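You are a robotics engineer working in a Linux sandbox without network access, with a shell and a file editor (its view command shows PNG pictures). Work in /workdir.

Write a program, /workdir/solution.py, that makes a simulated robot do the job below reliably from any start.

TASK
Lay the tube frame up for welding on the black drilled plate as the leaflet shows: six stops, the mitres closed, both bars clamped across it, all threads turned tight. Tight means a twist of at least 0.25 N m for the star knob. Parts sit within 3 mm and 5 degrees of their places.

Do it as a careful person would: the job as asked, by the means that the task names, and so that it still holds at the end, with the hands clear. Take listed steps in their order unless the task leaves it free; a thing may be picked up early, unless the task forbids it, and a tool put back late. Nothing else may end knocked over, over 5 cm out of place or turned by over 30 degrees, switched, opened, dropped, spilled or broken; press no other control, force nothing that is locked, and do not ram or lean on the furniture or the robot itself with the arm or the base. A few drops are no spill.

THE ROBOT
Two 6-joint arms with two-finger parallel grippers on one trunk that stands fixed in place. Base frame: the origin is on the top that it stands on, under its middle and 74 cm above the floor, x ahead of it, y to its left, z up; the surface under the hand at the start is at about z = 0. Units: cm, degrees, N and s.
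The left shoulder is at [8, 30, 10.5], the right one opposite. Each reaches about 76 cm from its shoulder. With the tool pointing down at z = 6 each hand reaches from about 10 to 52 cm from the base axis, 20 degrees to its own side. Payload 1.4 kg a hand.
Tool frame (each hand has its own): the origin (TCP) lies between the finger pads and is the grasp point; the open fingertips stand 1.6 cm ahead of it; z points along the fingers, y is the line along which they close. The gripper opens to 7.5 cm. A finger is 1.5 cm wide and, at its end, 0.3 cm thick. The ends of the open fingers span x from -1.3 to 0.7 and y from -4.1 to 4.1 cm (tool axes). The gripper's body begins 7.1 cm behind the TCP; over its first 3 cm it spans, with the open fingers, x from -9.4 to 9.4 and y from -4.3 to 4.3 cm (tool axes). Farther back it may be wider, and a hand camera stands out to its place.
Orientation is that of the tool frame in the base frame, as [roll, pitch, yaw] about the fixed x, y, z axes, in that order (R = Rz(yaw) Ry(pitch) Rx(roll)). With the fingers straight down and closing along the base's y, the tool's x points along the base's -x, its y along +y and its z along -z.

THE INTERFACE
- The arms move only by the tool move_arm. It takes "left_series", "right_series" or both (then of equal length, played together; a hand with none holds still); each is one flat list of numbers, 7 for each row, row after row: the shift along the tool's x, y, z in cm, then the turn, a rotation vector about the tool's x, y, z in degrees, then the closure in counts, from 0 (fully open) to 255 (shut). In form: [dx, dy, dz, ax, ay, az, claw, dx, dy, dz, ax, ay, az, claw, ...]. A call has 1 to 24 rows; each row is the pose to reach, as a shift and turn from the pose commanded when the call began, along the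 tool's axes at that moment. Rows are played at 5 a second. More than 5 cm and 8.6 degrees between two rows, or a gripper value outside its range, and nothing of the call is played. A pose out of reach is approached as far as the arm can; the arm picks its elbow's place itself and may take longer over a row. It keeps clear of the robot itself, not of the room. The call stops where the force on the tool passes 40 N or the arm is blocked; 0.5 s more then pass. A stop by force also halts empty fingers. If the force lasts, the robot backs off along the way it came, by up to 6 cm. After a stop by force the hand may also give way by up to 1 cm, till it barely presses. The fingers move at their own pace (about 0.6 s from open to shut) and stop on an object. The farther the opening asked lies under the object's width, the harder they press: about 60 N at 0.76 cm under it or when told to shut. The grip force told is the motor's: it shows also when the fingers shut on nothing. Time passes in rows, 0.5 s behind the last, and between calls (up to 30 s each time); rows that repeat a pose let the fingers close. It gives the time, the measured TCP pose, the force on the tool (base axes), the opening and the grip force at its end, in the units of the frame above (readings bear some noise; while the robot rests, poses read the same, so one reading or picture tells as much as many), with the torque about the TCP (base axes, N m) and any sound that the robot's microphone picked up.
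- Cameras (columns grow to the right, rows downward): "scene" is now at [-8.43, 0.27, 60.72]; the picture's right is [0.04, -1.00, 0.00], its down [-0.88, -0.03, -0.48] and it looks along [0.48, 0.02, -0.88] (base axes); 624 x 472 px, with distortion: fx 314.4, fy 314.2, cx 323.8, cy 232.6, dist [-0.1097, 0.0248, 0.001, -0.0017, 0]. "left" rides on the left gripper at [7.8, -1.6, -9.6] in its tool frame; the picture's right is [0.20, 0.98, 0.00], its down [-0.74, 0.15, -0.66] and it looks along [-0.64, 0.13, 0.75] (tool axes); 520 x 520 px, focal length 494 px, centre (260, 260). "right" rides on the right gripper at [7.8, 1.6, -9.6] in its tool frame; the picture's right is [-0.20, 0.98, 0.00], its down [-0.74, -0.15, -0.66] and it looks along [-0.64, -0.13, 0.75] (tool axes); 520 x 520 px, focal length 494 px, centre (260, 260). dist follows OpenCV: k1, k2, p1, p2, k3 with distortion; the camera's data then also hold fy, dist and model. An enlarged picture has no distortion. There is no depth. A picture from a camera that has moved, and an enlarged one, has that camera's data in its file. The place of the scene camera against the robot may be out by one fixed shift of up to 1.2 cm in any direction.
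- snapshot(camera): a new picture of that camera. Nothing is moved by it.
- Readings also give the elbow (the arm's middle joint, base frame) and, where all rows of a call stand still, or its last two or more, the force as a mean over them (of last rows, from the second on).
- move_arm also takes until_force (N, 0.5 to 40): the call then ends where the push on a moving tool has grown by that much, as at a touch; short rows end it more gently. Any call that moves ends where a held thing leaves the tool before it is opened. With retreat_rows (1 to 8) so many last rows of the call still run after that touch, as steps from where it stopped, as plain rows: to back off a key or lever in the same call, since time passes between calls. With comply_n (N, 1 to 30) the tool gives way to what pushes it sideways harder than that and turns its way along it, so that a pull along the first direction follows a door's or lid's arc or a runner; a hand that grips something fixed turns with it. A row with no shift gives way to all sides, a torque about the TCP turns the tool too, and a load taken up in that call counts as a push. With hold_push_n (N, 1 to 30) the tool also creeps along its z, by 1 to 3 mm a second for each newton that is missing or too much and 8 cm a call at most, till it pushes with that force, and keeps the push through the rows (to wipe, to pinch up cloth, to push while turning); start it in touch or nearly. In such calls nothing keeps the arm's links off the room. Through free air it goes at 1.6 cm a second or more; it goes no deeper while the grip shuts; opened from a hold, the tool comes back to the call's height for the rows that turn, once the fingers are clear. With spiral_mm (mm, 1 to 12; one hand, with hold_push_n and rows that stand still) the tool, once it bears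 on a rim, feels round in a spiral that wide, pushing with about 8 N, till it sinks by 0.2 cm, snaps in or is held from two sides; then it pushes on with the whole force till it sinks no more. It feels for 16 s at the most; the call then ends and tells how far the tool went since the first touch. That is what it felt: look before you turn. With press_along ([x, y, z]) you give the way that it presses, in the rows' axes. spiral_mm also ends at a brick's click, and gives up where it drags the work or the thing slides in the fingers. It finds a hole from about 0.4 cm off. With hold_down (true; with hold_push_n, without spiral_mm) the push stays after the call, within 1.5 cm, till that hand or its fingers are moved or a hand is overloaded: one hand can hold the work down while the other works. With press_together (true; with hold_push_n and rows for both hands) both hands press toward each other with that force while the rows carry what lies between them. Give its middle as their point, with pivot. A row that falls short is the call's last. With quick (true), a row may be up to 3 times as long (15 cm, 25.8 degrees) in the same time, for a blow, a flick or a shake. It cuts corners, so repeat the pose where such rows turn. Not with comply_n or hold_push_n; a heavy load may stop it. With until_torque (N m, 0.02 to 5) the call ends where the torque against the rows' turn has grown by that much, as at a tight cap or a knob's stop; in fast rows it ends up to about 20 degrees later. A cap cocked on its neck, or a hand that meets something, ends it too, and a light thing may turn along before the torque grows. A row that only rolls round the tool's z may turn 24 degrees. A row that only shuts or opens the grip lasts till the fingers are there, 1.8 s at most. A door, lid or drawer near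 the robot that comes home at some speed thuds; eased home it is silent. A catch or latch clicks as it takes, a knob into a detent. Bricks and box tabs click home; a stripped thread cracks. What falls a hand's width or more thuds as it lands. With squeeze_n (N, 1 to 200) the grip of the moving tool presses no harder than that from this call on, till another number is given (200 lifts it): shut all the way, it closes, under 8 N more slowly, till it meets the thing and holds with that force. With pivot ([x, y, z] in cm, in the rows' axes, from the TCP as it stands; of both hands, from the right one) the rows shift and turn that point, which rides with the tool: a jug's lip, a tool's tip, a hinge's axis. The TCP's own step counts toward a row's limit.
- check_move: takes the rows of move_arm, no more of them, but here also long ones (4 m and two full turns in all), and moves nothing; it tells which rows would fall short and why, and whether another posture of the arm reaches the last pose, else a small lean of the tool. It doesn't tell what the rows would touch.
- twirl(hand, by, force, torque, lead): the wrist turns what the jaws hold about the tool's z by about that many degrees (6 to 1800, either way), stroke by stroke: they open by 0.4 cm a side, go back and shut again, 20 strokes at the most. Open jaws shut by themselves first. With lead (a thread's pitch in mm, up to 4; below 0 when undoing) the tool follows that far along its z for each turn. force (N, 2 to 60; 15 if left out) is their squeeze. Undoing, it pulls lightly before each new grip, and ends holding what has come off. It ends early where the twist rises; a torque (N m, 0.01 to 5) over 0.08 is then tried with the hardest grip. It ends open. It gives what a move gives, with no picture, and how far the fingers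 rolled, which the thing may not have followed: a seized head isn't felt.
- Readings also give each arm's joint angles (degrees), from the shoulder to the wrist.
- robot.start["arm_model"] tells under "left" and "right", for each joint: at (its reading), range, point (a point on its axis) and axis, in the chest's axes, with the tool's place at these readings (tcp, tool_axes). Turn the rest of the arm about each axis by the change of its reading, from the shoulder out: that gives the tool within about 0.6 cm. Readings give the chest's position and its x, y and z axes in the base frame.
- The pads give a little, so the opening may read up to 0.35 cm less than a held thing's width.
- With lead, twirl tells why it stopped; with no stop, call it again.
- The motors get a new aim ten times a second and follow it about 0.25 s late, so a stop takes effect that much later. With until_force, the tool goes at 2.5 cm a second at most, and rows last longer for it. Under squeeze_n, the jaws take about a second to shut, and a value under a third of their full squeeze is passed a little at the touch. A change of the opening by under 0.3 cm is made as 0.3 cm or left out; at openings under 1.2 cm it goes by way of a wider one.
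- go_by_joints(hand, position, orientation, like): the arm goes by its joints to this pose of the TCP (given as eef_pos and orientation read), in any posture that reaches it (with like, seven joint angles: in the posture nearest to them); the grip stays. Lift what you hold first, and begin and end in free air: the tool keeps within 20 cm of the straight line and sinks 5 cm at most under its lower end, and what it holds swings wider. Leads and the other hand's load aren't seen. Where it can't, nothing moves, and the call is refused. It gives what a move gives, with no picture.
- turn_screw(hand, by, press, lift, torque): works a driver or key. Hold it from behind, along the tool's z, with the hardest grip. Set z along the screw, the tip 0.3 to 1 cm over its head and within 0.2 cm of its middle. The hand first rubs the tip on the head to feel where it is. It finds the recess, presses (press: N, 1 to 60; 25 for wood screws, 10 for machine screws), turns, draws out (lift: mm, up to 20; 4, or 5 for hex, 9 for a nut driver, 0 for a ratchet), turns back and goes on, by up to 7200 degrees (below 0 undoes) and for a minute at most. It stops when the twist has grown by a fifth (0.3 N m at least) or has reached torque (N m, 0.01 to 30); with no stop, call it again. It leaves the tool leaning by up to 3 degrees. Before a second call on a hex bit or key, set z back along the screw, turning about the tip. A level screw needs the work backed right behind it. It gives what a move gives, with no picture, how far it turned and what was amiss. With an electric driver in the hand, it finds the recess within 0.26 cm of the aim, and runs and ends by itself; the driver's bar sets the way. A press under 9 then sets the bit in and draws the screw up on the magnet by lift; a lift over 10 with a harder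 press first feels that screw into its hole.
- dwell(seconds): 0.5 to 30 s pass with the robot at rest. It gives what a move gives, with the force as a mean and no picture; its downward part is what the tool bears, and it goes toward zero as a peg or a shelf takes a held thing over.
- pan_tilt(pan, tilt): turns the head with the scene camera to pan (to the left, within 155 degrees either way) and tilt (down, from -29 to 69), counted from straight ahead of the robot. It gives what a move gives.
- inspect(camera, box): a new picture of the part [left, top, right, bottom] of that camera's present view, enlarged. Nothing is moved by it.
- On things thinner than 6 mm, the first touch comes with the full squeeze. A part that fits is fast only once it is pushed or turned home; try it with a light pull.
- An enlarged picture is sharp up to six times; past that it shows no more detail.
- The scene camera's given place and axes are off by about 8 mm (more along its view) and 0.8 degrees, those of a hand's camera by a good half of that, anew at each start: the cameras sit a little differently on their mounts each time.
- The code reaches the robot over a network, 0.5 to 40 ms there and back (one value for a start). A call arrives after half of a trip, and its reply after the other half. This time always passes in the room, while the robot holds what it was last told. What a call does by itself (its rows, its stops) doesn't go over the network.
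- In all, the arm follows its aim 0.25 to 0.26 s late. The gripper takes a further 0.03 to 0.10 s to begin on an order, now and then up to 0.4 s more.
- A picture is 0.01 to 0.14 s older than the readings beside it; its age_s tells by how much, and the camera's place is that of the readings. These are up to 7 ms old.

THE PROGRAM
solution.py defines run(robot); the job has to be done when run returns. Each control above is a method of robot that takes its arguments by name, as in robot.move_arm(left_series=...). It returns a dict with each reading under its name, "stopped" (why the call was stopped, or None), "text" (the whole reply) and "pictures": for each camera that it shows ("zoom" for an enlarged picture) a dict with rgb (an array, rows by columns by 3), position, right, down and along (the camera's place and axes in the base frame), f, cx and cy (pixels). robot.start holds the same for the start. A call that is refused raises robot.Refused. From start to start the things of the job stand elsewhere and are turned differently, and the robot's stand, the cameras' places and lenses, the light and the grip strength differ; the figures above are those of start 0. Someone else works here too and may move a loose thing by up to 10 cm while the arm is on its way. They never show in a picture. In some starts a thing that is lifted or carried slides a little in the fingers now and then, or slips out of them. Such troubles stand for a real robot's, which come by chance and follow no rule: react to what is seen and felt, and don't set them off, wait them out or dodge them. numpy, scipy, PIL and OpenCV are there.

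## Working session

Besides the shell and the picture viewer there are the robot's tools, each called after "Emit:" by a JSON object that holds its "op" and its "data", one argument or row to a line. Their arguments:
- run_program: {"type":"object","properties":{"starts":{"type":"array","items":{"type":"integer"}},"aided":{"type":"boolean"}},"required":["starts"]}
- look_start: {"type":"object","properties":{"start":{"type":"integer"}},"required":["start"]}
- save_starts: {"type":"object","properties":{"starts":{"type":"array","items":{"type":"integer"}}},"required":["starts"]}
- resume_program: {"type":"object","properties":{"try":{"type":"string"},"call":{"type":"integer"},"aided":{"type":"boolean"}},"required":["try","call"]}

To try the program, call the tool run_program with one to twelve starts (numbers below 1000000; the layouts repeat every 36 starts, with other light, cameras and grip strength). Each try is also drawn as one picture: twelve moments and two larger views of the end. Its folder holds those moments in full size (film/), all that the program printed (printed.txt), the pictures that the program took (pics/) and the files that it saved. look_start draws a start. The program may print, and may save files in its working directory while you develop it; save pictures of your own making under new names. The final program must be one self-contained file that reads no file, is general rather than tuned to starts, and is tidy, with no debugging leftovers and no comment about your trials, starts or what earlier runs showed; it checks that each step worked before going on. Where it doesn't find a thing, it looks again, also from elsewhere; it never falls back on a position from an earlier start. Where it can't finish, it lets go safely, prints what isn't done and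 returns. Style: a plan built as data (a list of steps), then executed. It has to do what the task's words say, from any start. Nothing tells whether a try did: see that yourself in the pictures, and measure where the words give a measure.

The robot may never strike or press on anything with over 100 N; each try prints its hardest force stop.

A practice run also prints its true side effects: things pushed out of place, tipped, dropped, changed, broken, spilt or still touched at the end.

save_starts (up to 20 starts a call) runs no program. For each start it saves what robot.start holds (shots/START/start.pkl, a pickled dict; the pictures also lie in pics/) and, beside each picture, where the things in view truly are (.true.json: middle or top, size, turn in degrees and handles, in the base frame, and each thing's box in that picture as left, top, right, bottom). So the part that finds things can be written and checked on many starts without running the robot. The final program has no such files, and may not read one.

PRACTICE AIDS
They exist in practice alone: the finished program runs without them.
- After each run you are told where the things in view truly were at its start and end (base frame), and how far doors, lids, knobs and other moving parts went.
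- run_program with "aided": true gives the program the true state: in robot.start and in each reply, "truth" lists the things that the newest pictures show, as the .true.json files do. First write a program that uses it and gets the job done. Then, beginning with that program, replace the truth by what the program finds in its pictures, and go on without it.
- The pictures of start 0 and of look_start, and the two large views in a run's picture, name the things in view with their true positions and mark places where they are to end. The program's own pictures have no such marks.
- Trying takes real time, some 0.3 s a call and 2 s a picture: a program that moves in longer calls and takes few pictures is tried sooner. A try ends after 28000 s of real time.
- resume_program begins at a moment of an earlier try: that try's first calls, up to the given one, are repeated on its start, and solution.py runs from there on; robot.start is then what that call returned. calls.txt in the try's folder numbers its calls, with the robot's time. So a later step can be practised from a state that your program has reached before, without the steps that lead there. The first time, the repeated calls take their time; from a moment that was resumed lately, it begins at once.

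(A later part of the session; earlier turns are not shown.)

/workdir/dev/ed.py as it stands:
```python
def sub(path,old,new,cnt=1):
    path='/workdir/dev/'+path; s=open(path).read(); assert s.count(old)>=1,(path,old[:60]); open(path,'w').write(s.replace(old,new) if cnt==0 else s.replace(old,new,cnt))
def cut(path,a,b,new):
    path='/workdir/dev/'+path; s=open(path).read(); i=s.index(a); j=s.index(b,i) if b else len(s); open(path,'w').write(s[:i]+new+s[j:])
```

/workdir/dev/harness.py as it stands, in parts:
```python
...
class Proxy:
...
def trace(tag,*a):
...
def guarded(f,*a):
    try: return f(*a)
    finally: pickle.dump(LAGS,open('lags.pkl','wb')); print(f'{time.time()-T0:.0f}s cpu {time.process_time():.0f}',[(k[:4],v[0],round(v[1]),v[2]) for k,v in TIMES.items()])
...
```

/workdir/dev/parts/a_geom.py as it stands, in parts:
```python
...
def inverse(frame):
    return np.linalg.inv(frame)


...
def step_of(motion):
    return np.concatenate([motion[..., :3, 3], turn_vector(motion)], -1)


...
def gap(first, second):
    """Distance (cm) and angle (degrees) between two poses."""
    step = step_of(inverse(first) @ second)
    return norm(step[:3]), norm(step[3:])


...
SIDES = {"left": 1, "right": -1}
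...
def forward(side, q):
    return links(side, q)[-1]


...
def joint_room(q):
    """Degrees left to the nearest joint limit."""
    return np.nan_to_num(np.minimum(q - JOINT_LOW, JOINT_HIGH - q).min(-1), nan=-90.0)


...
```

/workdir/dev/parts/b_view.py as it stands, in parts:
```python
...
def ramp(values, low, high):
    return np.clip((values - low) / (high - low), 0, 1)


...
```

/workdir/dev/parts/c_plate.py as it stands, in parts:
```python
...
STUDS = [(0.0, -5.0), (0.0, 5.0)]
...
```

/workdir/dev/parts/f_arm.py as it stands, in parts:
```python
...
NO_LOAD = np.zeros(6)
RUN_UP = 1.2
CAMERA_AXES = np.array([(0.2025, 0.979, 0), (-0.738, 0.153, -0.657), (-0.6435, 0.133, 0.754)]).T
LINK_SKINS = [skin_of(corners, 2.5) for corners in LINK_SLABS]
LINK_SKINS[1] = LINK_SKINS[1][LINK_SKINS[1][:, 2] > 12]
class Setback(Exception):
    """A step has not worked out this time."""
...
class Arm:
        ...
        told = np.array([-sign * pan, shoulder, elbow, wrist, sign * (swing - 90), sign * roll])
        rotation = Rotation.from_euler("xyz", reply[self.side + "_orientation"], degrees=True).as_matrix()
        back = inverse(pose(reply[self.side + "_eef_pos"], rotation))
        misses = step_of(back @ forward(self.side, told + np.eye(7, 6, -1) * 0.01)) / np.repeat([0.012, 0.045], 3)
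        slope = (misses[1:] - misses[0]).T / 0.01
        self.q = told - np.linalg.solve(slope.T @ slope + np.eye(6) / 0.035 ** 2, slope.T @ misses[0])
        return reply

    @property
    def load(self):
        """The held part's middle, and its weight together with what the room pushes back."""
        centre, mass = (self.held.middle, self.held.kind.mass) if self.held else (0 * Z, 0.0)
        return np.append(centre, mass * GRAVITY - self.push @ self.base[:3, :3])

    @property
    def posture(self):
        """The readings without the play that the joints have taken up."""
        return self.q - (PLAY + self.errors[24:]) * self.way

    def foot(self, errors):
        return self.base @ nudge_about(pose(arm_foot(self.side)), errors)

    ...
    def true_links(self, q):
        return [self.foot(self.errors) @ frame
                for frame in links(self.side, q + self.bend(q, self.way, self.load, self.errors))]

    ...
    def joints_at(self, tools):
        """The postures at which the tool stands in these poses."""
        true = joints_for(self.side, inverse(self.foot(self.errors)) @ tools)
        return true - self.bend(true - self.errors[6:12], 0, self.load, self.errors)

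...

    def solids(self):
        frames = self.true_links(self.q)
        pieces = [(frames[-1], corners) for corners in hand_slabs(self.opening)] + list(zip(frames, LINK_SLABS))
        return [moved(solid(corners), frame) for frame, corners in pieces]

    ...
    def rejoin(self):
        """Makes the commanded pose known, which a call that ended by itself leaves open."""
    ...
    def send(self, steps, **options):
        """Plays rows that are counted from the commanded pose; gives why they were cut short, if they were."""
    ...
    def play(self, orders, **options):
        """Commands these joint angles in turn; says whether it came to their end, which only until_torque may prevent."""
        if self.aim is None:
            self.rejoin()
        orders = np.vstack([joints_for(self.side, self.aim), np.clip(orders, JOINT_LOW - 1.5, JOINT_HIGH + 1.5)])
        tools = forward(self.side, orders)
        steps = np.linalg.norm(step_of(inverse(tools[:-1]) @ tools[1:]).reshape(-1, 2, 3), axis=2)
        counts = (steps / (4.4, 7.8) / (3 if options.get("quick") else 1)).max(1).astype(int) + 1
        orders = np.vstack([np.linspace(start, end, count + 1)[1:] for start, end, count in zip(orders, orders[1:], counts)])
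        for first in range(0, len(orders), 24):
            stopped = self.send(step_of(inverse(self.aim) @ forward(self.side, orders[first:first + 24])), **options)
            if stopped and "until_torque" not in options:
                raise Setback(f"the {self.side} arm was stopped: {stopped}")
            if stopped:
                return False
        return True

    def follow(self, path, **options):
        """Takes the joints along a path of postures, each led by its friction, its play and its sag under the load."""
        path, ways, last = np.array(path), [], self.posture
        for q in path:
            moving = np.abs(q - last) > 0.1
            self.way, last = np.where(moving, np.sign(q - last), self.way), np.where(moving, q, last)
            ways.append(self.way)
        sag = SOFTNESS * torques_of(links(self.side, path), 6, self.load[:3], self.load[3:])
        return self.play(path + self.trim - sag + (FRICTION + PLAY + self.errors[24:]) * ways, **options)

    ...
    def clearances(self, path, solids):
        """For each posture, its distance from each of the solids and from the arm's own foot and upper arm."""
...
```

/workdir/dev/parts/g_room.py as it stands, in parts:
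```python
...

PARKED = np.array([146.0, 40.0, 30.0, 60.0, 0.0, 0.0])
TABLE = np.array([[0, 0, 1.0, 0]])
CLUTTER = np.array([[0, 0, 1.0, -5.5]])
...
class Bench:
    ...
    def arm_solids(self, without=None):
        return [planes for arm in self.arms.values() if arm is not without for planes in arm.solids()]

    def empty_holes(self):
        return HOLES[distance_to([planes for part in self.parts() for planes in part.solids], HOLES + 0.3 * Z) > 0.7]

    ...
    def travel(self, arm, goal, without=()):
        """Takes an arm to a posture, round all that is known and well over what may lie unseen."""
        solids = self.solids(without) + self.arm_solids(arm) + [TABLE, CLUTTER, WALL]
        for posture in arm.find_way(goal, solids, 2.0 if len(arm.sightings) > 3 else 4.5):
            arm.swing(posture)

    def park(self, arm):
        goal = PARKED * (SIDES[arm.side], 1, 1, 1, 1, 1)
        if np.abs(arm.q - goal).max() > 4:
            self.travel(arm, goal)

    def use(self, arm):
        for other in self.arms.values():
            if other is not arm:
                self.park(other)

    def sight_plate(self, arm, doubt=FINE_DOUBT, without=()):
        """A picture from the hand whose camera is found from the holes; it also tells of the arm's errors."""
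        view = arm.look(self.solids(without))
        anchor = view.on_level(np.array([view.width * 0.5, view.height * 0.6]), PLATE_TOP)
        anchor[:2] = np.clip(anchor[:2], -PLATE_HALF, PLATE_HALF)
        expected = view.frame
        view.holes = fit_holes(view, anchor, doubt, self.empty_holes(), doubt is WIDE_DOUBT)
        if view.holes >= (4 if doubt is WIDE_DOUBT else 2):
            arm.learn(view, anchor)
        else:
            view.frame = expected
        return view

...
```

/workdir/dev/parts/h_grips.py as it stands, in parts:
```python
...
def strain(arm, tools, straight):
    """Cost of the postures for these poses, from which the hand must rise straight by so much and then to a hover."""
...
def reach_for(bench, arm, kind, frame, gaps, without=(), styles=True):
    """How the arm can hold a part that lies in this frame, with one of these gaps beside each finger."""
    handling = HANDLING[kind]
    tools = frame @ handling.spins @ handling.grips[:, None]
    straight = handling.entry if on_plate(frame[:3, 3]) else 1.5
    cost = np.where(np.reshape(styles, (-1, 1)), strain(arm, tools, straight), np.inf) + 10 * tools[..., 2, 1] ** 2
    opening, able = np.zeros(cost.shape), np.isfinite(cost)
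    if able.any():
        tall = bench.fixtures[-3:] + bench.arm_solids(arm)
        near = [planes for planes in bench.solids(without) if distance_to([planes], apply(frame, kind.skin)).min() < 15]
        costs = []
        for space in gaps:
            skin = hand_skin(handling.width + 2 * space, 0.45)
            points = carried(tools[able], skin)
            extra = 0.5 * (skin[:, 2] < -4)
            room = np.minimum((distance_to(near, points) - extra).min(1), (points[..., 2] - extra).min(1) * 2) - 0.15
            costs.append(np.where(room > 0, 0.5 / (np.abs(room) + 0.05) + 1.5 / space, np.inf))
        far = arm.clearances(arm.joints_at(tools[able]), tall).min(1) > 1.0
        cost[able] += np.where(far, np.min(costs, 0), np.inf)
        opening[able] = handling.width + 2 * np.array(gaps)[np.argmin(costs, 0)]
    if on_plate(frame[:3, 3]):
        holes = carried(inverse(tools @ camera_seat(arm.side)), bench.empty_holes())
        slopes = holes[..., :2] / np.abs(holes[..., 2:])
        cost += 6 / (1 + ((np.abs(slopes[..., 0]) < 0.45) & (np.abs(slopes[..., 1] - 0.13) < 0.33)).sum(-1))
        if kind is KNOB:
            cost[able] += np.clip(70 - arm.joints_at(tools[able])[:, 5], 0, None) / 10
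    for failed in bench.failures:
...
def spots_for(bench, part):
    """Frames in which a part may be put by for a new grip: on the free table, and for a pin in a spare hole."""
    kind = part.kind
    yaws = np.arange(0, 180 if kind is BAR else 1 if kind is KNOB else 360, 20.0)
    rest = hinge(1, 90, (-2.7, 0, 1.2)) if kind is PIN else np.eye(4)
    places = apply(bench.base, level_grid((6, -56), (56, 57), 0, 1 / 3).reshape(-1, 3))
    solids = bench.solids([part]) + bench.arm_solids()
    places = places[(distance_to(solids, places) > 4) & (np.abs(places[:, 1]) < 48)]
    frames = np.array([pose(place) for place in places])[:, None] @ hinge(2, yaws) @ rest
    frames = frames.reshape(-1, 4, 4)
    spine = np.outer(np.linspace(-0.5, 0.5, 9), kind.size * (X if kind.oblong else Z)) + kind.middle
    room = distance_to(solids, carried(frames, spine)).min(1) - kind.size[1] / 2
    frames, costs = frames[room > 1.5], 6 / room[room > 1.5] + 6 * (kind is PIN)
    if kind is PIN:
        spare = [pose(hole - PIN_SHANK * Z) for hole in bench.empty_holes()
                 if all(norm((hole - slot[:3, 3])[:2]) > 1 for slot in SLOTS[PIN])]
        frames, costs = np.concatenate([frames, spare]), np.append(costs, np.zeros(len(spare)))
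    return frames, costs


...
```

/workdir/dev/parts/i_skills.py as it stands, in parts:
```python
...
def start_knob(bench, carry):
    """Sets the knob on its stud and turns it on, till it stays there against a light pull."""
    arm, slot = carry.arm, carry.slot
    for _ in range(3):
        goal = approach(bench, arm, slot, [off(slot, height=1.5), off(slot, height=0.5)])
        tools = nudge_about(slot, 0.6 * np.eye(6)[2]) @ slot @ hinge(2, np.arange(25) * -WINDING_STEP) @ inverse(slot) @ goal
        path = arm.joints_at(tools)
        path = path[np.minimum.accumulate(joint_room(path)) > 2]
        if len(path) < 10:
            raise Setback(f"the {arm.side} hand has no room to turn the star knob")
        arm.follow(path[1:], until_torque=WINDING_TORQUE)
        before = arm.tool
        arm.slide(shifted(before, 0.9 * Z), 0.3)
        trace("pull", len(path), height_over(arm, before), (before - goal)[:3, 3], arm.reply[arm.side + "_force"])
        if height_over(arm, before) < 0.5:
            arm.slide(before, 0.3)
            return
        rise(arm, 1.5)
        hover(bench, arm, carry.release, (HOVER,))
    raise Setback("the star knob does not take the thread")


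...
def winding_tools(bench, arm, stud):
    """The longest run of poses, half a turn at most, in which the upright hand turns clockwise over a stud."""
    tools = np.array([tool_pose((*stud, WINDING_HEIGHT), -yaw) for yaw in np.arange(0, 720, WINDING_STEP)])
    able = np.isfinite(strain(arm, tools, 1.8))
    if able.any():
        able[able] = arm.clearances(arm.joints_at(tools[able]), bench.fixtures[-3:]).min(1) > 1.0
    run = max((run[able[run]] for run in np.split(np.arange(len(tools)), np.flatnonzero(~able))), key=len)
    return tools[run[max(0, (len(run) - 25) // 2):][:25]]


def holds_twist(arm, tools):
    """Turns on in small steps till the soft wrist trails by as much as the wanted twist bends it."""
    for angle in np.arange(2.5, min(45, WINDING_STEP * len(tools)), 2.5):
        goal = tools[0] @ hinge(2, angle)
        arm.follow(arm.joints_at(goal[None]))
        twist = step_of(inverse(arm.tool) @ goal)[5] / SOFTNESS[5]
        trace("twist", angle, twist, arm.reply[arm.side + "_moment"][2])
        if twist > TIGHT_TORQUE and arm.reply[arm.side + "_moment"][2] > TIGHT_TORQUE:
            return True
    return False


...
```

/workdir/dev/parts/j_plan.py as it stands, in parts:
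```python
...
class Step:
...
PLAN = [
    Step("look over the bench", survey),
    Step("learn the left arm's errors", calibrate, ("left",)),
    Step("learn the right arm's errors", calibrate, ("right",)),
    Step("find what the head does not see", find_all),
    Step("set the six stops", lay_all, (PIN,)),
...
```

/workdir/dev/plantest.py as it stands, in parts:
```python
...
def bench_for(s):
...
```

```bash
cd /workdir/dev; python3 - <<'E'
from ed import *
sub('parts/f_arm.py','''    def solids(self):
        frames = self.true_links(self.q)''','''    @property
    def parked(self):
        return PARKED * (SIDES[self.side], 1, 1, 1, 1, 1)

    def solids(self, q=None):
        frames = self.true_links(self.q if q is None else q)''')
sub('parts/g_room.py','PARKED = np.array([146.0, 40.0, 30.0, 60.0, 0.0, 0.0])\n','')
sub('parts/f_arm.py','RUN_UP = 1.2\n','RUN_UP = 1.2\nPARKED = np.array([146.0, 40.0, 30.0, 60.0, 0.0, 0.0])\n')
cut('parts/g_room.py','    def park(self, arm):','    def sight_plate','''    def use(self, arm):
        """Parks every arm but this one."""
        for other in self.arms.values():
            if other is not arm and np.abs(other.q - other.parked).max() > 4:
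                self.travel(other, other.parked)

''')
sub('parts/g_room.py','''    def empty_holes(self):''','''    def parked_solids(self, without=None):
        return [planes for arm in self.arms.values() if arm is not without for planes in arm.solids(arm.parked)]

    def empty_holes(self):''')
sub('parts/h_grips.py','tall = bench.fixtures[-3:] + bench.arm_solids(arm)','tall = bench.fixtures[-3:] + bench.parked_solids(arm)')
sub('parts/h_grips.py','solids = bench.solids([part]) + bench.arm_solids()','solids = bench.solids([part]) + bench.parked_solids()')
sub('parts/h_grips.py','''        far = arm.clearances(arm.joints_at(tools[able]), tall).min(1) > 1.0
        cost[able] += np.where(far, np.min(costs, 0), np.inf)''','''        far = arm.clearances(arm.joints_at(tools[able]), tall).min(1)
        cost[able] += np.where(far > 1.0, np.min(costs, 0) + 6 * ramp(far, 4, 1), np.inf)''')
cut('parts/f_arm.py','''        for first in range(0, len(orders), 24):''','    def follow(self','''        for chunk in np.split(orders, range(24, len(orders), 24)):
            if self.aim is None:
                self.rejoin()
            stopped = self.send(step_of(inverse(self.aim) @ forward(self.side, chunk)), **options)
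            if stopped == "out of reach" and gap(*forward(self.side, np.array([self.q, chunk[-1]])))[0] < 1.5:
                continue
            if stopped and "torque" in stopped and "until_torque" in options:
                return False
            if stopped:
                raise Setback(f"the {self.side} arm was stopped: {stopped}")
        return True

''')
cut('parts/i_skills.py','''    able = np.isfinite(strain(arm, tools, 1.8))''','def holds_twist','''    path = arm.joints_at(tools)
    able = joint_room(path) > 2
    if able.any():
        able[able] = arm.clearances(path[able], bench.fixtures[-3:]).min(1) > 1.0
    entries = np.isfinite(strain(arm, tools, 1.0))
    runs = [run[able[run]] for run in np.split(np.arange(len(tools)), np.flatnonzero(~able))]
    run = max((run[np.maximum.accumulate(entries[run])] for run in runs), key=len)
    return tools[run[:25]]


''')
E
cat > expA.py <<'E'

MOST_SETBACKS=10
def _lens(b):
    trace('winding',[[len(winding_tools(b,a,s)) for a in b.arms.values()] for s in STUDS])
PLAN[12]=Step('skip',_lens)
_run=run
def run(robot): guarded(_run,Proxy(robot))
E
./build.sh harness.py expA.py; python3 - <<'E'
from plantest import *
for s in range(18):
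    b=bench_for(s); print(s,[[len(winding_tools(b,a,t)) for a in b.arms.values()] for t in STUDS],end=' | ')
E
```

```text
2360 ../solution.py
0 [[25, 14], [25, 0]] | 1 [[25, 0], [25, 0]] | 2 [[1, 15], [25, 0]] | 3 [[0, 25], [0, 13]] | 4 [[2, 14], [25, 0]] | 5 [[0, 25], [2, 25]] | 6 [[0, 14], [25, 0]] | 7 [[25, 0], [25, 0]] | 8 [[0, 25], [25, 0]] | 9 [[0, 25], [2, 13]] | 10 [[25, 0], [25, 0]] | 11 [[0, 25], [0, 25]] | 12 [[0, 25], [0, 25]] | 13 [[0, 25], [0, 25]] | 14 [[3, 12], [25, 0]] | 15 [[25, 0], [25, 0]] | 16 [[0, 25], [2, 10]] | 17 [[0, 25], [0, 25]] | 
```

Emit:
{"op": "run_program", "data": {
  "starts": [0,1,2,3,4,5,6,7,8,9,10,14],
  "aided": true
}}

```text
start 0: the program ran to its end; ended at 933 s after 528 calls; force stops 0; side effects: none; picture: runs/028_start0/film.png
truly, at the start (base frame, cm): stop pin middle [38.0, -14.8, 2.7], turned -18.0 degrees; stop pin middle [37.7, -27.5, 2.7], turned 29.0 degrees; stop pin middle [10.0, 5.7, 2.7], turned 88.0 degrees; stop pin middle [50.9, -36.3, 2.7], turned 85.0 degrees; stop pin middle [44.1, -15.7, 2.7], turned 89.0 degrees; stop pin middle [24.1, -26.5, 2.7], turned 148.0 degrees; long mitred tube middle [28.3, 29.7, 1.3], turned 6.0 degrees; long mitred tube middle [35.4, 36.6, 1.3], turned 4.0 degrees; short mitred tube middle [26.8, 42.9, 1.3], turned -4.0 degrees; short mitred tube middle [36.9, 48.9, 1.3], turned -175.0 degrees; orange clamp bar middle [8.0, -14.3, 0.7], turned -132.0 degrees; orange clamp bar middle [20.6, -36.7, 0.7], turned -94.0 degrees; star knob middle [56.4, -20.0, 1.5], turned 64.0 degrees; frame leaflet middle [55.9, 11.0, 13.3], turned -84.0 degrees
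truly, at the end (base frame, cm): stop pin middle [29.5, 21.0, 5.0], turned -34.0 degrees; stop pin middle [29.5, -9.0, 5.0], turned 134.0 degrees; stop pin middle [19.5, -4.0, 5.0], turned 34.0 degrees; stop pin middle [19.5, 16.0, 5.0], turned 118.0 degrees; stop pin middle [39.5, -4.0, 5.0], turned -121.0 degrees; stop pin middle [39.5, 16.0, 5.0], turned 163.0 degrees; long mitred tube middle [21.9, 5.8, 5.8], turned -90.0 degrees; long mitred tube middle [37.1, 5.9, 5.8], turned 90.0 degrees; short mitred tube middle [29.5, -6.4, 5.8], turned 1.0 degrees; short mitred tube middle [29.4, 18.3, 5.8], turned -180.0 degrees; orange clamp bar middle [29.4, 1.0, 7.7], turned 90.0 degrees; orange clamp bar middle [29.6, 11.1, 7.7], turned 90.0 degrees; star knob middle [29.5, 1.0, 10.7], turned 80.0 degrees; star knob middle [29.5, 11.0, 10.7], turned 104.0 degrees
Not done: star knob 1 seems to be off its place.
Not done: star knob 2 seems to be off its place.
1459s cpu 170 [('insp', 94, 114, 0), ('go_b', 2, 10, 0), ('move', 325, 759, 2894), ('snap', 107, 120, 0)]

start 1: the program ran to its end; ended at 3372 s after 1080 calls; force stops 0; side effects: none; picture: runs/028_start1/film.png
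truly, at the start (base frame, cm): stop pin middle [37.6, -31.0, 2.7], turned 52.0 degrees; stop pin middle [25.2, -24.8, 2.7], turned 71.0 degrees; stop pin middle [60.4, -14.4, 2.7], turned -98.0 degrees; stop pin middle [50.7, -24.4, 2.7], turned -55.0 degrees; stop pin middle [60.5, -26.7, 2.7], turned 68.0 degrees; long mitred tube middle [27.5, 33.1, 1.3], turned 16.0 degrees; long mitred tube middle [37.8, 42.1, 1.3], turned -4.0 degrees; short mitred tube middle [35.7, 47.3, 1.3], turned -1.0 degrees; orange clamp bar middle [12.6, -13.4, 0.7], turned 178.0 degrees; orange clamp bar middle [25.2, -31.8, 0.7], turned -75.0 degrees; star knob middle [51.2, -38.7, 1.5], turned -165.0 degrees; star knob middle [52.5, -15.3, 1.5], turned -113.0 degrees; frame leaflet middle [60.6, 17.0, 13.3], turned -88.0 degrees
truly, at the end (base frame, cm): stop pin middle [24.5, 1.0, 5.0], turned 112.0 degrees; stop pin middle [34.5, 26.0, 5.0], turned 86.0 degrees; stop pin middle [24.5, 21.0, 5.0], turned -83.0 degrees; stop pin middle [34.5, -4.0, 5.0], turned 118.0 degrees; stop pin middle [44.5, 1.0, 5.0], turned 20.0 degrees; stop pin middle [44.5, 21.0, 5.0], turned 128.0 degrees; long mitred tube middle [27.5, 33.1, 1.3], turned 16.0 degrees; long mitred tube middle [37.8, 42.1, 1.3], turned -4.0 degrees; short mitred tube middle [35.7, 47.3, 1.3], turned -1.0 degrees; short mitred tube middle [43.4, 57.9, 1.3], turned 48.0 degrees; orange clamp bar middle [12.6, -13.4, 0.7], turned 178.0 degrees; orange clamp bar middle [25.2, -31.8, 0.7], turned -75.0 degrees; star knob middle [51.2, -38.7, 1.5], turned -165.0 degrees; star knob middle [52.5, -15.3, 1.5], turned -113.0 degrees
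While trying to set the six stops: the stop pin does not lie where it was put
While trying to set the six stops: no stop pin is found that can be gripped
While trying to set the six stops: no stop pin is found that can be gripped
While trying to set the six stops: no stop pin is found that can be gripped
While trying to set the six stops: no stop pin is found that can be gripped
While trying to set the six stops: no stop pin is found that can be gripped
While trying to set the six stops: no stop pin is found that can be gripped
While trying to set the six stops: no stop pin is found that can be gripped
While trying to set the six stops: no stop pin is found that can be gripped
While trying to set the six stops: no stop pin is found that can be gripped
Not done: set the six stops.
Not done: lay the long tubes.
Not done: true up the long tubes.
Not done: lay the short tubes.
Not done: close the mitres.
Not done: lay the bars across.
Not done: square the bars.
Not done: start the star knobs.
Not done: skip.
Not done: check the work.
3556s cpu 345 [('insp', 177, 253, 0), ('go_b', 2, 9, 0), ('move', 721, 2399, 11724), ('snap', 180, 256, 0)]

start 2: the program ran to its end; ended at 4859 s after 1410 calls; force stops 0; side effects: none; picture: runs/028_start2/film.png
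truly, at the start (base frame, cm): stop pin middle [7.0, -7.5, 2.7], turned 80.0 degrees; stop pin middle [48.6, -14.2, 2.7], turned 16.0 degrees; stop pin middle [53.6, -35.8, 2.7], turned -2.0 degrees; stop pin middle [13.0, -19.9, 2.7], turned -145.0 degrees; stop pin middle [20.6, -7.2, 2.7], turned -43.0 degrees; long mitred tube middle [37.2, 23.4, 1.3], turned -4.0 degrees; long mitred tube middle [38.5, 30.2, 1.3], turned -8.0 degrees; short mitred tube middle [31.4, 37.4, 1.3], turned 8.0 degrees; short mitred tube middle [25.7, 48.8, 1.3], turned 162.0 degrees; orange clamp bar middle [16.1, -42.6, 0.7], turned 136.0 degrees; orange clamp bar middle [40.0, -37.0, 0.7], turned 84.0 degrees; star knob middle [45.7, -20.7, 1.5], turned -5.0 degrees; star knob middle [42.7, -47.2, 1.5], turned -98.0 degrees; frame leaflet middle [64.0, -0.1, 13.3], turned -94.0 degrees
truly, at the end (base frame, cm): stop pin middle [7.0, -7.5, 2.7], turned 80.0 degrees; stop pin middle [44.5, -9.0, 5.0], turned 106.0 degrees; stop pin middle [34.5, -14.0, 5.0], turned 88.0 degrees; stop pin middle [34.5, 16.0, 5.0], turned 50.0 degrees; stop pin middle [24.5, -9.0, 5.0], turned 15.0 degrees; stop pin middle [24.5, 11.0, 5.0], turned 107.0 degrees; long mitred tube middle [37.2, 23.4, 1.3], turned -4.0 degrees; long mitred tube middle [38.5, 30.2, 1.3], turned -8.0 degrees; short mitred tube middle [31.4, 37.4, 1.3], turned 8.0 degrees; short mitred tube middle [25.7, 48.8, 1.3], turned 162.0 degrees; orange clamp bar middle [16.1, -42.6, 0.7], turned 136.0 degrees; orange clamp bar middle [40.0, -37.0, 0.7], turned 84.0 degrees; star knob middle [45.7, -20.7, 1.5], turned -5.0 degrees; star knob middle [42.7, -47.2, 1.5], turned -98.0 degrees
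While trying to set the six stops: no stop pin is found that can be gripped
While trying to set the six stops: no stop pin is found that can be gripped
While trying to set the six stops: no stop pin is found that can be gripped
While trying to set the six stops: no stop pin is found that can be gripped
While trying to set the six stops: no stop pin is found that can be gripped
While trying to set the six stops: no stop pin is found that can be gripped
While trying to set the six stops: no stop pin is found that can be gripped
While trying to set the six stops: no stop pin is found that can be gripped
While trying to set the six stops: no stop pin is found that can be gripped
While trying to set the six stops: no stop pin is found that can be gripped
Not done: set the six stops.
Not done: lay the long tubes.
Not done: true up the long tubes.
Not done: lay the short tubes.
Not done: close the mitres.
Not done: lay the bars across.
Not done: square the bars.
Not done: start the star knobs.
Not done: skip.
Not done: check the work.
4619s cpu 370 [('insp', 177, 253, 0), ('go_b', 2, 8, 0), ('move', 960, 3300, 17845), ('snap', 271, 371, 0)]

start 3: the program did not end by itself; ended at 41 s after 30 calls; force stops 0; side effects: none; picture: runs/028_start3/film.png
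truly, at the start (base frame, cm): stop pin middle [15.4, -18.9, 2.7], turned 11.0 degrees; stop pin middle [30.6, -48.3, 2.7], turned -16.0 degrees; stop pin middle [18.4, -9.8, 2.7], turned -12.0 degrees; stop pin middle [26.2, -28.6, 2.7], turned -148.0 degrees; stop pin middle [48.5, -41.1, 2.7], turned -135.0 degrees; stop pin middle [14.6, -32.6, 1.2], turned 92.0 degrees; long mitred tube middle [37.0, 14.5, 1.3], turned -3.0 degrees; long mitred tube middle [32.9, 19.8, 1.3], turned -3.0 degrees; short mitred tube middle [38.1, 27.2, 1.3], turned 6.0 degrees; short mitred tube middle [32.3, 37.2, 1.3], turned 162.0 degrees; orange clamp bar middle [42.6, -58.5, 0.7], turned 94.0 degrees; orange clamp bar middle [16.8, -47.1, 0.7], turned -143.0 degrees; star knob middle [28.0, -61.1, 1.5], turned -27.0 degrees; star knob middle [37.1, -46.8, 1.5], turned -131.0 degrees
truly, at the end (base frame, cm): stop pin middle [15.4, -18.9, 2.7], turned 11.0 degrees; stop pin middle [30.6, -48.3, 2.7], turned -16.0 degrees; stop pin middle [18.4, -9.8, 2.7], turned -12.0 degrees; stop pin middle [26.2, -28.6, 2.7], turned -148.0 degrees; stop pin middle [48.5, -41.1, 2.7], turned -135.0 degrees; stop pin middle [14.6, -32.6, 1.2], turned 92.0 degrees; long mitred tube middle [37.0, 14.5, 1.3], turned -3.0 degrees; long mitred tube middle [32.9, 19.8, 1.3], turned -3.0 degrees; short mitred tube middle [38.1, 27.2, 1.3], turned 6.0 degrees; short mitred tube middle [32.3, 37.2, 1.3], turned 162.0 degrees; orange clamp bar middle [42.6, -58.5, 0.7], turned 94.0 degrees; orange clamp bar middle [16.8, -47.1, 0.7], turned -143.0 degrees; star knob middle [28.0, -61.1, 1.5], turned -27.0 degrees; star knob middle [37.1, -46.8, 1.5], turned -131.0 degrees

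start 4: the program ran to its end; ended at 1248 s after 592 calls; force stops 0; side effects: none; picture: runs/028_start4/film.png
truly, at the start (base frame, cm): stop pin middle [23.0, -34.6, 2.7], turned -130.0 degrees; stop pin middle [42.2, -19.2, 2.7], turned -2.0 degrees; stop pin middle [21.5, -52.8, 2.7], turned 58.0 degrees; stop pin middle [38.8, -41.5, 2.7], turned -5.0 degrees; stop pin middle [12.3, -12.2, 2.7], turned 44.0 degrees; stop pin middle [17.6, -29.0, 2.7], turned -137.0 degrees; long mitred tube middle [30.9, 23.9, 1.3], turned -176.0 degrees; long mitred tube middle [41.4, 30.5, 1.3], turned -5.0 degrees; short mitred tube middle [39.6, 38.4, 1.3], turned 11.0 degrees; orange clamp bar middle [50.4, -37.7, 0.7], turned -89.0 degrees; orange clamp bar middle [27.4, -41.5, 0.7], turned -75.0 degrees; star knob middle [42.7, -26.0, 1.5], turned -143.0 degrees; star knob middle [13.4, -2.8, 1.5], turned -107.0 degrees; frame leaflet middle [65.8, 1.8, 13.3], turned -94.0 degrees
truly, at the end (base frame, cm): stop pin middle [24.5, 11.0, 5.0], turned -27.0 degrees; stop pin middle [34.5, -14.0, 5.0], turned -151.0 degrees; stop pin middle [24.5, -9.0, 5.0], turned 169.0 degrees; stop pin middle [44.5, -9.0, 5.0], turned 56.0 degrees; stop pin middle [34.5, 16.0, 5.0], turned 103.0 degrees; stop pin middle [44.5, 11.0, 5.0], turned -152.0 degrees; long mitred tube middle [42.1, 1.0, 5.8], turned 90.0 degrees; long mitred tube middle [26.9, 0.9, 5.8], turned -90.0 degrees; short mitred tube middle [34.4, -11.3, 5.8], turned 0.0 degrees; short mitred tube middle [34.5, 13.3, 5.8], turned -180.0 degrees; orange clamp bar middle [34.4, 6.0, 7.7], turned -90.0 degrees; orange clamp bar middle [34.5, -4.1, 7.7], turned -90.0 degrees; star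 knob middle [34.5, -4.0, 10.7], turned -116.0 degrees; star knob middle [34.5, 6.0, 10.7], turned -93.0 degrees
While trying to lay the long tubes: a long tube is not where it was
Not done: star knob 1 seems to be off its place.
Not done: star knob 2 seems to be off its place.
1820s cpu 169 [('insp', 114, 174, 0), ('go_b', 2, 10, 0), ('move', 364, 994, 3447), ('snap', 112, 162, 0)]

start 5: the program ran to its end; ended at 3049 s after 955 calls; force stops 0; side effects: none; picture: runs/028_start5/film.png
truly, at the start (base frame, cm): stop pin middle [48.3, -20.2, 2.7], turned -86.0 degrees; stop pin middle [47.8, -37.7, 2.7], turned 180.0 degrees; stop pin middle [28.7, -44.1, 2.7], turned 88.0 degrees; stop pin middle [57.2, -34.9, 2.7], turned -115.0 degrees; stop pin middle [38.2, -28.4, 2.7], turned -77.0 degrees; stop pin middle [38.1, -48.6, 2.7], turned 88.0 degrees; long mitred tube middle [34.8, 13.3, 1.3], turned -172.0 degrees; long mitred tube middle [36.4, 20.0, 1.3], turned -1.0 degrees; short mitred tube middle [28.8, 28.5, 1.3], turned -4.0 degrees; short mitred tube middle [23.4, 37.9, 1.3], turned 27.0 degrees; orange clamp bar middle [14.7, -42.9, 0.7], turned 73.0 degrees; orange clamp bar middle [25.9, -54.2, 0.7], turned -116.0 degrees; star knob middle [45.2, -58.7, 1.5], turned 128.0 degrees; star knob middle [46.1, -31.7, 1.5], turned -42.0 degrees; frame leaflet middle [62.8, -8.1, 13.3], turned -89.0 degrees
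truly, at the end (base frame, cm): stop pin middle [34.5, 6.0, 5.0], turned -86.0 degrees; stop pin middle [44.5, -19.0, 5.0], turned -16.0 degrees; stop pin middle [24.5, -19.0, 5.0], turned -122.0 degrees; stop pin middle [57.2, -34.9, 2.7], turned -115.0 degrees; stop pin middle [34.5, -24.0, 5.0], turned 103.0 degrees; stop pin middle [24.5, 1.0, 5.0], turned 148.0 degrees; long mitred tube middle [34.8, 13.3, 1.3], turned -172.0 degrees; long mitred tube middle [36.4, 20.0, 1.3], turned -1.0 degrees; short mitred tube middle [28.8, 28.5, 1.3], turned -4.0 degrees; short mitred tube middle [23.4, 37.9, 1.3], turned 27.0 degrees; orange clamp bar middle [14.7, -42.9, 0.7], turned 73.0 degrees; orange clamp bar middle [25.9, -54.2, 0.7], turned -116.0 degrees; star knob middle [45.2, -58.7, 1.5], turned 128.0 degrees; star knob middle [46.1, -31.7, 1.5], turned -42.0 degrees
While trying to set the six stops: a stop pin is not where it was
While trying to set the six stops: no stop pin is found that can be gripped
While trying to set the six stops: no stop pin is found that can be gripped
While trying to set the six stops: no stop pin is found that can be gripped
While trying to set the six stops: no stop pin is found that can be gripped
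While trying to set the six stops: no stop pin is found that can be gripped
While trying to set the six stops: no stop pin is found that can be gripped
While trying to set the six stops: no stop pin is found that can be gripped
While trying to set the six stops: no stop pin is found that can be gripped
While trying to set the six stops: no stop pin is found that can be gripped
Not done: set the six stops.
Not done: lay the long tubes.
Not done: true up the long tubes.
Not done: lay the short tubes.
Not done: close the mitres.
Not done: lay the bars across.
Not done: square the bars.
Not done: start the star knobs.
Not done: skip.
Not done: check the work.
3365s cpu 365 [('insp', 177, 263, 0), ('go_b', 2, 7, 0), ('move', 605, 2179, 10218), ('snap', 171, 252, 0)]

start 6: the program did not end by itself; ended at 203 s after 79 calls; force stops 0; side effects: none; picture: runs/028_start6/film.png
truly, at the start (base frame, cm): stop pin middle [54.0, -27.4, 2.7], turned 43.0 degrees; stop pin middle [13.5, -18.1, 2.7], turned 17.0 degrees; stop pin middle [50.0, -11.3, 2.7], turned 86.0 degrees; stop pin middle [15.3, -10.3, 2.7], turned 123.0 degrees; stop pin middle [22.1, -50.8, 2.7], turned -111.0 degrees; long mitred tube middle [36.2, 23.1, 1.3], turned -14.0 degrees; long mitred tube middle [27.9, 33.5, 1.3], turned 8.0 degrees; short mitred tube middle [11.5, 9.0, 1.3], turned -116.0 degrees; short mitred tube middle [16.9, 45.0, 1.3], turned 41.0 degrees; orange clamp bar middle [40.4, -40.5, 0.7], turned -170.0 degrees; orange clamp bar middle [22.3, -38.9, 0.7], turned 77.0 degrees; star knob middle [41.4, -22.4, 1.5], turned 0.0 degrees; star knob middle [49.2, -38.2, 1.5], turned -43.0 degrees; frame leaflet middle [63.6, 3.1, 13.3], turned -91.0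 degrees
truly, at the end (base frame, cm): stop pin middle [32.9, -46.5, 2.7], turned 125.0 degrees; stop pin middle [13.5, -18.1, 2.7], turned 17.0 degrees; stop pin middle [50.0, -11.3, 2.7], turned 86.0 degrees; stop pin middle [15.3, -10.3, 2.7], turned 123.0 degrees; stop pin middle [22.1, -50.8, 2.7], turned -111.0 degrees; long mitred tube middle [36.2, 23.1, 1.3], turned -14.0 degrees; long mitred tube middle [27.9, 33.5, 1.3], turned 8.0 degrees; short mitred tube middle [11.5, 9.0, 1.3], turned -116.0 degrees; short mitred tube middle [16.9, 45.0, 1.3], turned 41.0 degrees; orange clamp bar middle [40.4, -40.5, 0.7], turned -170.0 degrees; orange clamp bar middle [22.3, -38.9, 0.7], turned 77.0 degrees; star knob middle [41.4, -22.4, 1.5], turned 0.0 degrees; frame leaflet middle [63.6, 3.1, 13.3], turned -91.0 degrees

start 7: the program ran to its end; ended at 3968 s after 1239 calls; force stops 0; side effects: none; picture: runs/028_start7/film.png
truly, at the start (base frame, cm): stop pin middle [48.9, 4.3, 2.7], turned 129.0 degrees; stop pin middle [40.4, -7.9, 2.7], turned -20.0 degrees; stop pin middle [50.2, -19.3, 2.7], turned -60.0 degrees; stop pin middle [48.2, -5.9, 2.7], turned 160.0 degrees; stop pin middle [14.5, 0.9, 2.7], turned -153.0 degrees; stop pin middle [61.1, -22.2, 2.7], turned -174.0 degrees; long mitred tube middle [40.5, 36.2, 1.3], turned 3.0 degrees; long mitred tube middle [39.1, 41.7, 1.3], turned 3.0 degrees; short mitred tube middle [32.2, 49.7, 1.3], turned -5.0 degrees; short mitred tube middle [45.5, 57.6, 1.3], turned 163.0 degrees; orange clamp bar middle [44.6, -39.1, 0.7], turned -86.0 degrees; orange clamp bar middle [22.0, -31.9, 0.7], turned 93.0 degrees; star knob middle [42.0, -23.6, 1.5], turned -173.0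 degrees; star knob middle [5.9, -14.1, 1.5], turned 9.0 degrees; frame leaflet middle [66.4, 4.7, 13.3], turned -93.0 degrees
truly, at the end (base frame, cm): stop pin middle [48.9, 4.3, 2.7], turned 129.0 degrees; stop pin middle [24.5, 21.0, 5.0], turned -4.0 degrees; stop pin middle [34.5, -4.0, 5.0], turned 15.0 degrees; stop pin middle [34.5, 26.0, 5.0], turned 130.0 degrees; stop pin middle [44.5, 21.0, 5.0], turned -168.0 degrees; stop pin middle [61.1, -22.2, 2.7], turned -174.0 degrees; long mitred tube middle [40.5, 36.2, 1.3], turned 3.0 degrees; long mitred tube middle [39.1, 41.7, 1.3], turned 3.0 degrees; short mitred tube middle [32.2, 49.7, 1.3], turned -5.0 degrees; short mitred tube middle [45.5, 57.6, 1.3], turned 163.0 degrees; orange clamp bar middle [44.6, -39.1, 0.7], turned -86.0 degrees; orange clamp bar middle [22.0, -31.9, 0.7], turned 93.0 degrees; star knob middle [42.0, -23.6, 1.5], turned -173.0 degrees; star knob middle [5.9, -14.1, 1.5], turned 9.0 degrees
While trying to set the six stops: a stop pin is not where it was
While trying to set the six stops: a stop pin is not where it was
While trying to set the six stops: no stop pin is found that can be gripped
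While trying to set the six stops: no stop pin is found that can be gripped
While trying to set the six stops: no stop pin is found that can be gripped
While trying to set the six stops: no stop pin is found that can be gripped
While trying to set the six stops: no stop pin is found that can be gripped
While trying to set the six stops: no stop pin is found that can be gripped
While trying to set the six stops: no stop pin is found that can be gripped
While trying to set the six stops: no stop pin is found that can be gripped
Not done: set the six stops.
Not done: lay the long tubes.
Not done: true up the long tubes.
Not done: lay the short tubes.
Not done: close the mitres.
Not done: lay the bars across.
Not done: square the bars.
Not done: start the star knobs.
Not done: skip.
Not done: check the work.
3895s cpu 376 [('insp', 166, 179, 0), ('go_b', 2, 9, 0), ('move', 861, 2947, 15669), ('snap', 210, 226, 0)]

start 8: the program crashed; ended at 958 s after 522 calls; force stops 0; side effects: fx tube3 is still touched; picture: runs/028_start8/film.png
truly, at the start (base frame, cm): stop pin middle [50.7, -11.1, 2.7], turned -103.0 degrees; stop pin middle [50.8, -19.9, 2.7], turned -45.0 degrees; stop pin middle [17.5, 14.3, 2.7], turned -24.0 degrees; stop pin middle [18.6, -3.7, 2.7], turned 132.0 degrees; stop pin middle [23.6, -35.4, 2.7], turned 117.0 degrees; long mitred tube middle [28.0, 24.0, 1.3], turned -13.0 degrees; long mitred tube middle [42.2, 31.4, 1.3], turned 0.0 degrees; short mitred tube middle [29.5, 36.1, 1.3], turned 3.0 degrees; short mitred tube middle [32.1, 48.5, 1.3], turned 175.0 degrees; orange clamp bar middle [39.2, -34.1, 0.7], turned 101.0 degrees; orange clamp bar middle [42.0, -47.7, 0.7], turned -2.0 degrees; star knob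 middle [44.9, -23.8, 1.5], turned 83.0 degrees; star knob middle [59.3, -35.4, 1.5], turned -74.0 degrees; frame leaflet middle [65.7, 1.5, 13.3], turned -88.0 degrees
truly, at the end (base frame, cm): stop pin middle [44.5, -9.0, 5.0], turned -29.0 degrees; stop pin middle [24.5, 11.0, 5.0], turned 0.0 degrees; stop pin middle [34.5, 16.0, 5.0], turned 6.0 degrees; stop pin middle [34.5, -14.0, 5.0], turned -161.0 degrees; stop pin middle [44.5, 11.0, 5.0], turned 169.0 degrees; stop pin middle [24.5, -9.0, 5.0], turned -98.0 degrees; long mitred tube middle [41.7, 1.0, 5.8], turned 90.0 degrees; long mitred tube middle [26.9, 1.2, 5.8], turned -90.0 degrees; short mitred tube middle [29.5, 36.1, 1.3], turned 3.0 degrees; short mitred tube middle [30.2, 48.2, 2.0], turned -179.0 degrees; orange clamp bar middle [39.2, -34.1, 0.7], turned 101.0 degrees; orange clamp bar middle [42.0, -47.7, 0.7], turned -2.0 degrees; star knob middle [44.9, -23.8, 1.5], turned 83.0 degrees; star knob middle [59.3, -35.4, 1.5], turned -74.0 degrees
While trying to lay the short tubes: the short tube does not go down between its stop and the mitres
While trying to lay the short tubes: the short tube does not go down between its stop and the mitres
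While trying to lay the short tubes: the short tube does not go down between its stop and the mitres
While trying to lay the short tubes: the short tube does not go down between its stop and the mitres
While trying to lay the short tubes: something is in the way of the short tube
While trying to lay the short tubes: something is in the way of the short tube
While trying to lay the short tubes: something is in the way of the short tube
While trying to lay the short tubes: something is in the way of the short tube
While trying to lay the short tubes: something is in the way of the short tube
While trying to lay the short tubes: something is in the way of the short tube
Not done: lay the short tubes.
Not done: close the mitres.
Not done: lay the bars across.
Not done: square the bars.
Not done: start the star knobs.
Not done: skip.
Not done: check the work.
1440s cpu 176 [('insp', 42, 61, 0), ('go_b', 2, 9, 0), ('move', 367, 779, 2833), ('snap', 111, 124, 0)]
Traceback (most recent call last):
  File "solution.py", line 2360, in run
    def run(robot): guarded(_run,Proxy(robot))
                    ~~~~~~~^^^^^^^^^^^^^^^^^^^
  File "solution.py", line 2340, in guarded
    try: return f(*a)
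                ~^^^^
  File "solution.py", line 2283, in run
    stand_down(bench)
    ~~~~~~~~~~^^^^^^^
  File "solution.py", line 2251, in stand_down
    deliver(bench, plan_relay(bench, carry.part, picks, {(carry.arm, 0): picks[carry.arm]}))
    ~~~~~~~^^^^^^^^^^^^^^^^^^^^^^^^^^^^^^^^^^^^^^^^^^^^^^^^^^^^^^^^^^^^^^^^^^^^^^^^^^^^^^^^^
  File "solution.py", line 2001, in deliver
    (SETTERS[carry.part.kind] if on_plate(carry.slot[:3, 3]) else put_by)(bench, carry)
    ~~~~~~~~~~~~~~~~~~~~~~~~~~~~~~~~~~~~~~~~~~~~~~~~~~~~~~~~~~~~~~~~~~~~~^^^^^^^^^^^^^^
  File "solution.py", line 1869, in put_by
    raise Setback(f"something is in the way of the {arm.held.kind.name}")
<run_path>.Setback: something is in the way of the short tube

start 9: the program did not end by itself; ended at 200 s after 78 calls; force stops 0; side effects: none; picture: runs/028_start9/film.png
truly, at the start (base frame, cm): stop pin middle [12.7, -0.5, 2.7], turned -150.0 degrees; stop pin middle [32.5, -57.7, 2.7], turned -124.0 degrees; stop pin middle [49.6, -8.3, 2.7], turned 13.0 degrees; stop pin middle [35.4, -29.5, 3.0], turned -171.0 degrees; stop pin middle [42.0, -47.2, 2.7], turned 136.0 degrees; stop pin middle [28.2, -28.9, 2.7], turned -93.0 degrees; long mitred tube middle [34.6, 14.4, 1.3], turned -5.0 degrees; long mitred tube middle [35.6, 24.6, 1.3], turned 172.0 degrees; short mitred tube middle [29.0, 35.3, 1.3], turned -4.0 degrees; short mitred tube middle [45.6, 43.1, 1.3], turned 3.0 degrees; orange clamp bar middle [26.4, -45.6, 0.7], turned 106.0 degrees; orange clamp bar middle [24.1, -60.2, 0.7], turned 22.0 degrees; star knob middle [47.0, -30.0, 1.5], turned -176.0 degrees; star knob middle [61.0, -38.8, 1.5], turned 161.0 degrees; frame leaflet middle [63.2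, -0.3, 13.3], turned -88.0 degrees
truly, at the end (base frame, cm): stop pin middle [12.7, -0.5, 2.7], turned -150.0 degrees; stop pin middle [32.5, -57.7, 2.7], turned -124.0 degrees; stop pin middle [49.6, -8.3, 2.7], turned 13.0 degrees; stop pin middle [35.4, -29.5, 3.0], turned -171.0 degrees; stop pin middle [42.0, -47.2, 2.7], turned 136.0 degrees; stop pin middle [28.2, -28.9, 2.7], turned -93.0 degrees; long mitred tube middle [34.6, 14.4, 1.3], turned -5.0 degrees; long mitred tube middle [35.6, 24.6, 1.3], turned 172.0 degrees; short mitred tube middle [29.0, 35.3, 1.3], turned -4.0 degrees; short mitred tube middle [45.6, 43.1, 1.3], turned 3.0 degrees; orange clamp bar middle [26.4, -45.6, 0.7], turned 106.0 degrees; orange clamp bar middle [24.1, -60.2, 0.7], turned 22.0 degrees; star knob middle [47.0, -30.0, 1.5], turned -176.0 degrees; star knob middle [61.0, -38.8, 1.5], turned 161.0 degrees; frame leaflet middle [63.2, -0.3, 13.3], turned -88.0 degrees

start 10: the program did not end by itself; ended at 196 s after 80 calls; force stops 0; side effects: none; picture: runs/028_start10/film.png
truly, at the start (base frame, cm): stop pin middle [13.0, -15.8, 2.7], turned 66.0 degrees; stop pin middle [14.3, 12.4, 2.7], turned -74.0 degrees; stop pin middle [36.2, -29.4, 2.7], turned 82.0 degrees; stop pin middle [48.4, -5.6, 2.7], turned -3.0 degrees; stop pin middle [17.4, 3.9, 2.7], turned -136.0 degrees; stop pin middle [40.7, -9.3, 2.7], turned 46.0 degrees; long mitred tube middle [25.7, 35.2, 1.3], turned 5.0 degrees; long mitred tube middle [43.4, 41.8, 1.3], turned 3.0 degrees; short mitred tube middle [38.5, 50.4, 1.3], turned 6.0 degrees; orange clamp bar middle [36.0, -23.4, 0.7], turned -83.0 degrees; orange clamp bar middle [32.9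, -43.7, 0.7], turned -57.0 degrees; star knob middle [50.9, -18.6, 1.5], turned 117.0 degrees; star knob middle [15.1, -7.8, 1.5], turned -7.0 degrees; frame leaflet middle [64.1, 11.0, 13.3], turned -89.0 degrees
truly, at the end (base frame, cm): stop pin middle [13.0, -15.8, 2.7], turned 66.0 degrees; stop pin middle [14.3, 12.4, 2.7], turned -74.0 degrees; stop pin middle [48.4, -5.6, 2.7], turned -3.0 degrees; stop pin middle [17.4, 3.9, 2.7], turned -136.0 degrees; stop pin middle [40.7, -9.3, 2.7], turned 46.0 degrees; long mitred tube middle [25.7, 35.2, 1.3], turned 5.0 degrees; long mitred tube middle [43.4, 41.8, 1.3], turned 3.0 degrees; short mitred tube middle [47.6, 56.3, 1.3], turned 177.0 degrees; short mitred tube middle [38.5, 50.4, 1.3], turned 6.0 degrees; orange clamp bar middle [36.0, -23.4, 0.7], turned -83.0 degrees; orange clamp bar middle [32.9, -43.7, 0.7], turned -57.0 degrees; star knob middle [50.9, -18.6, 1.5], turned 117.0 degrees; star knob middle [15.1, -7.8, 1.5], turned -7.0 degrees; frame leaflet middle [64.1, 11.0, 13.3], turned -89.0 degrees

start 14: the program did not end by itself; ended at 41 s after 30 calls; force stops 0; side effects: none; picture: runs/028_start14/film.png
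truly, at the start (base frame, cm): stop pin middle [17.1, 0.7, 2.7], turned -62.0 degrees; stop pin middle [50.9, -25.8, 2.7], turned 20.0 degrees; stop pin middle [22.8, -18.7, 2.7], turned -149.0 degrees; stop pin middle [38.0, -44.6, 2.7], turned 173.0 degrees; stop pin middle [56.5, -21.7, 2.7], turned -89.0 degrees; long mitred tube middle [27.8, 23.7, 1.3], turned -171.0 degrees; long mitred tube middle [29.2, 31.1, 1.3], turned -175.0 degrees; short mitred tube middle [25.1, 41.4, 1.3], turned 151.0 degrees; short mitred tube middle [39.5, 52.1, 1.3], turned 1.0 degrees; orange clamp bar middle [30.6, -35.5, 0.7], turned -89.0 degrees; orange clamp bar middle [26.4, -40.0, 0.7], turned -92.0 degrees; star knob middle [8.2, -17.0, 1.5], turned -65.0 degrees; star knob middle [45.2, -22.2, 1.5], turned -67.0 degrees; frame leaflet middle [63.9, 4.0, 13.3], turned -86.0 degrees
truly, at the end (base frame, cm): stop pin middle [17.1, 0.7, 2.7], turned -62.0 degrees; stop pin middle [50.9, -25.8, 2.7], turned 20.0 degrees; stop pin middle [22.8, -18.7, 2.7], turned -149.0 degrees; stop pin middle [38.0, -44.6, 2.7], turned 173.0 degrees; stop pin middle [56.5, -21.7, 2.7], turned -89.0 degrees; stop pin middle [27.6, -48.9, 2.7], turned -64.0 degrees; long mitred tube middle [27.8, 23.7, 1.3], turned -171.0 degrees; long mitred tube middle [29.2, 31.1, 1.3], turned -175.0 degrees; short mitred tube middle [25.1, 41.4, 1.3], turned 151.0 degrees; short mitred tube middle [39.5, 52.1, 1.3], turned 1.0 degrees; orange clamp bar middle [30.6, -35.5, 0.7], turned -89.0 degrees; orange clamp bar middle [26.4, -40.0, 0.7], turned -92.0 degrees; star knob middle [8.2, -17.0, 1.5], turned -65.0 degrees; star knob middle [45.2, -22.2, 1.5], turned -67.0 degrees
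```

```bash
free -m; cat /sys/fs/cgroup/memory.max /sys/fs/cgroup/memory.events 2>/dev/null; dmesg 2>/dev/null | tail -5; cd /workdir/runs; for s in 3 6 9 10 14; do echo == $s; tail -3 028_start$s/printed.txt; tail -2 028_start$s/trace.txt 2>/dev/null| cut -c1-200; done; du -sh 028_start0
```

```text
               total        used        free      shared  buff/cache   available
Mem:            3984         359        3449          13         405        3625
Swap:              0           0           0
== 3
[30] truth [('stop p', 15.4, -18.9, 2.7, 11.0, 0), ('stop p', 30.6, -48.3, 2.7, -16.0, 0), ('stop p', 18.4, -9.8, 2.7, -12.0, 0), ('stop p', 26.2, -28.6, 2.7, -148.0, 0), ('stop p', 48.5, -41.1, 2.7, 
[30] STEP 1 learn the left arm's errors 32.70 40.60
== 6
[79] STEP 3 find what the head does not see 121.70 202.00
[79] STEP 4 set the six stops 121.70 202.00
== 9
[78] STEP 3 find what the head does not see 122.00 199.70
[78] STEP 4 set the six stops 122.00 199.70
== 10
[80] STEP 3 find what the head does not see 137.80 196.40
[80] STEP 4 set the six stops 137.80 196.40
== 14
[30] truth [('stop p', 17.1, 0.7, 2.7, -62.0, 0), ('stop p', 50.9, -25.8, 2.7, 20.0, 0), ('stop p', 22.8, -18.7, 2.7, -149.0, 27), ('stop p', 38.0, -44.6, 2.7, 173.0, 0), ('stop p', 56.5, -21.7, 2.7, 
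[30] STEP 1 learn the left arm's errors 29.20 40.40
106M	028_start0
```

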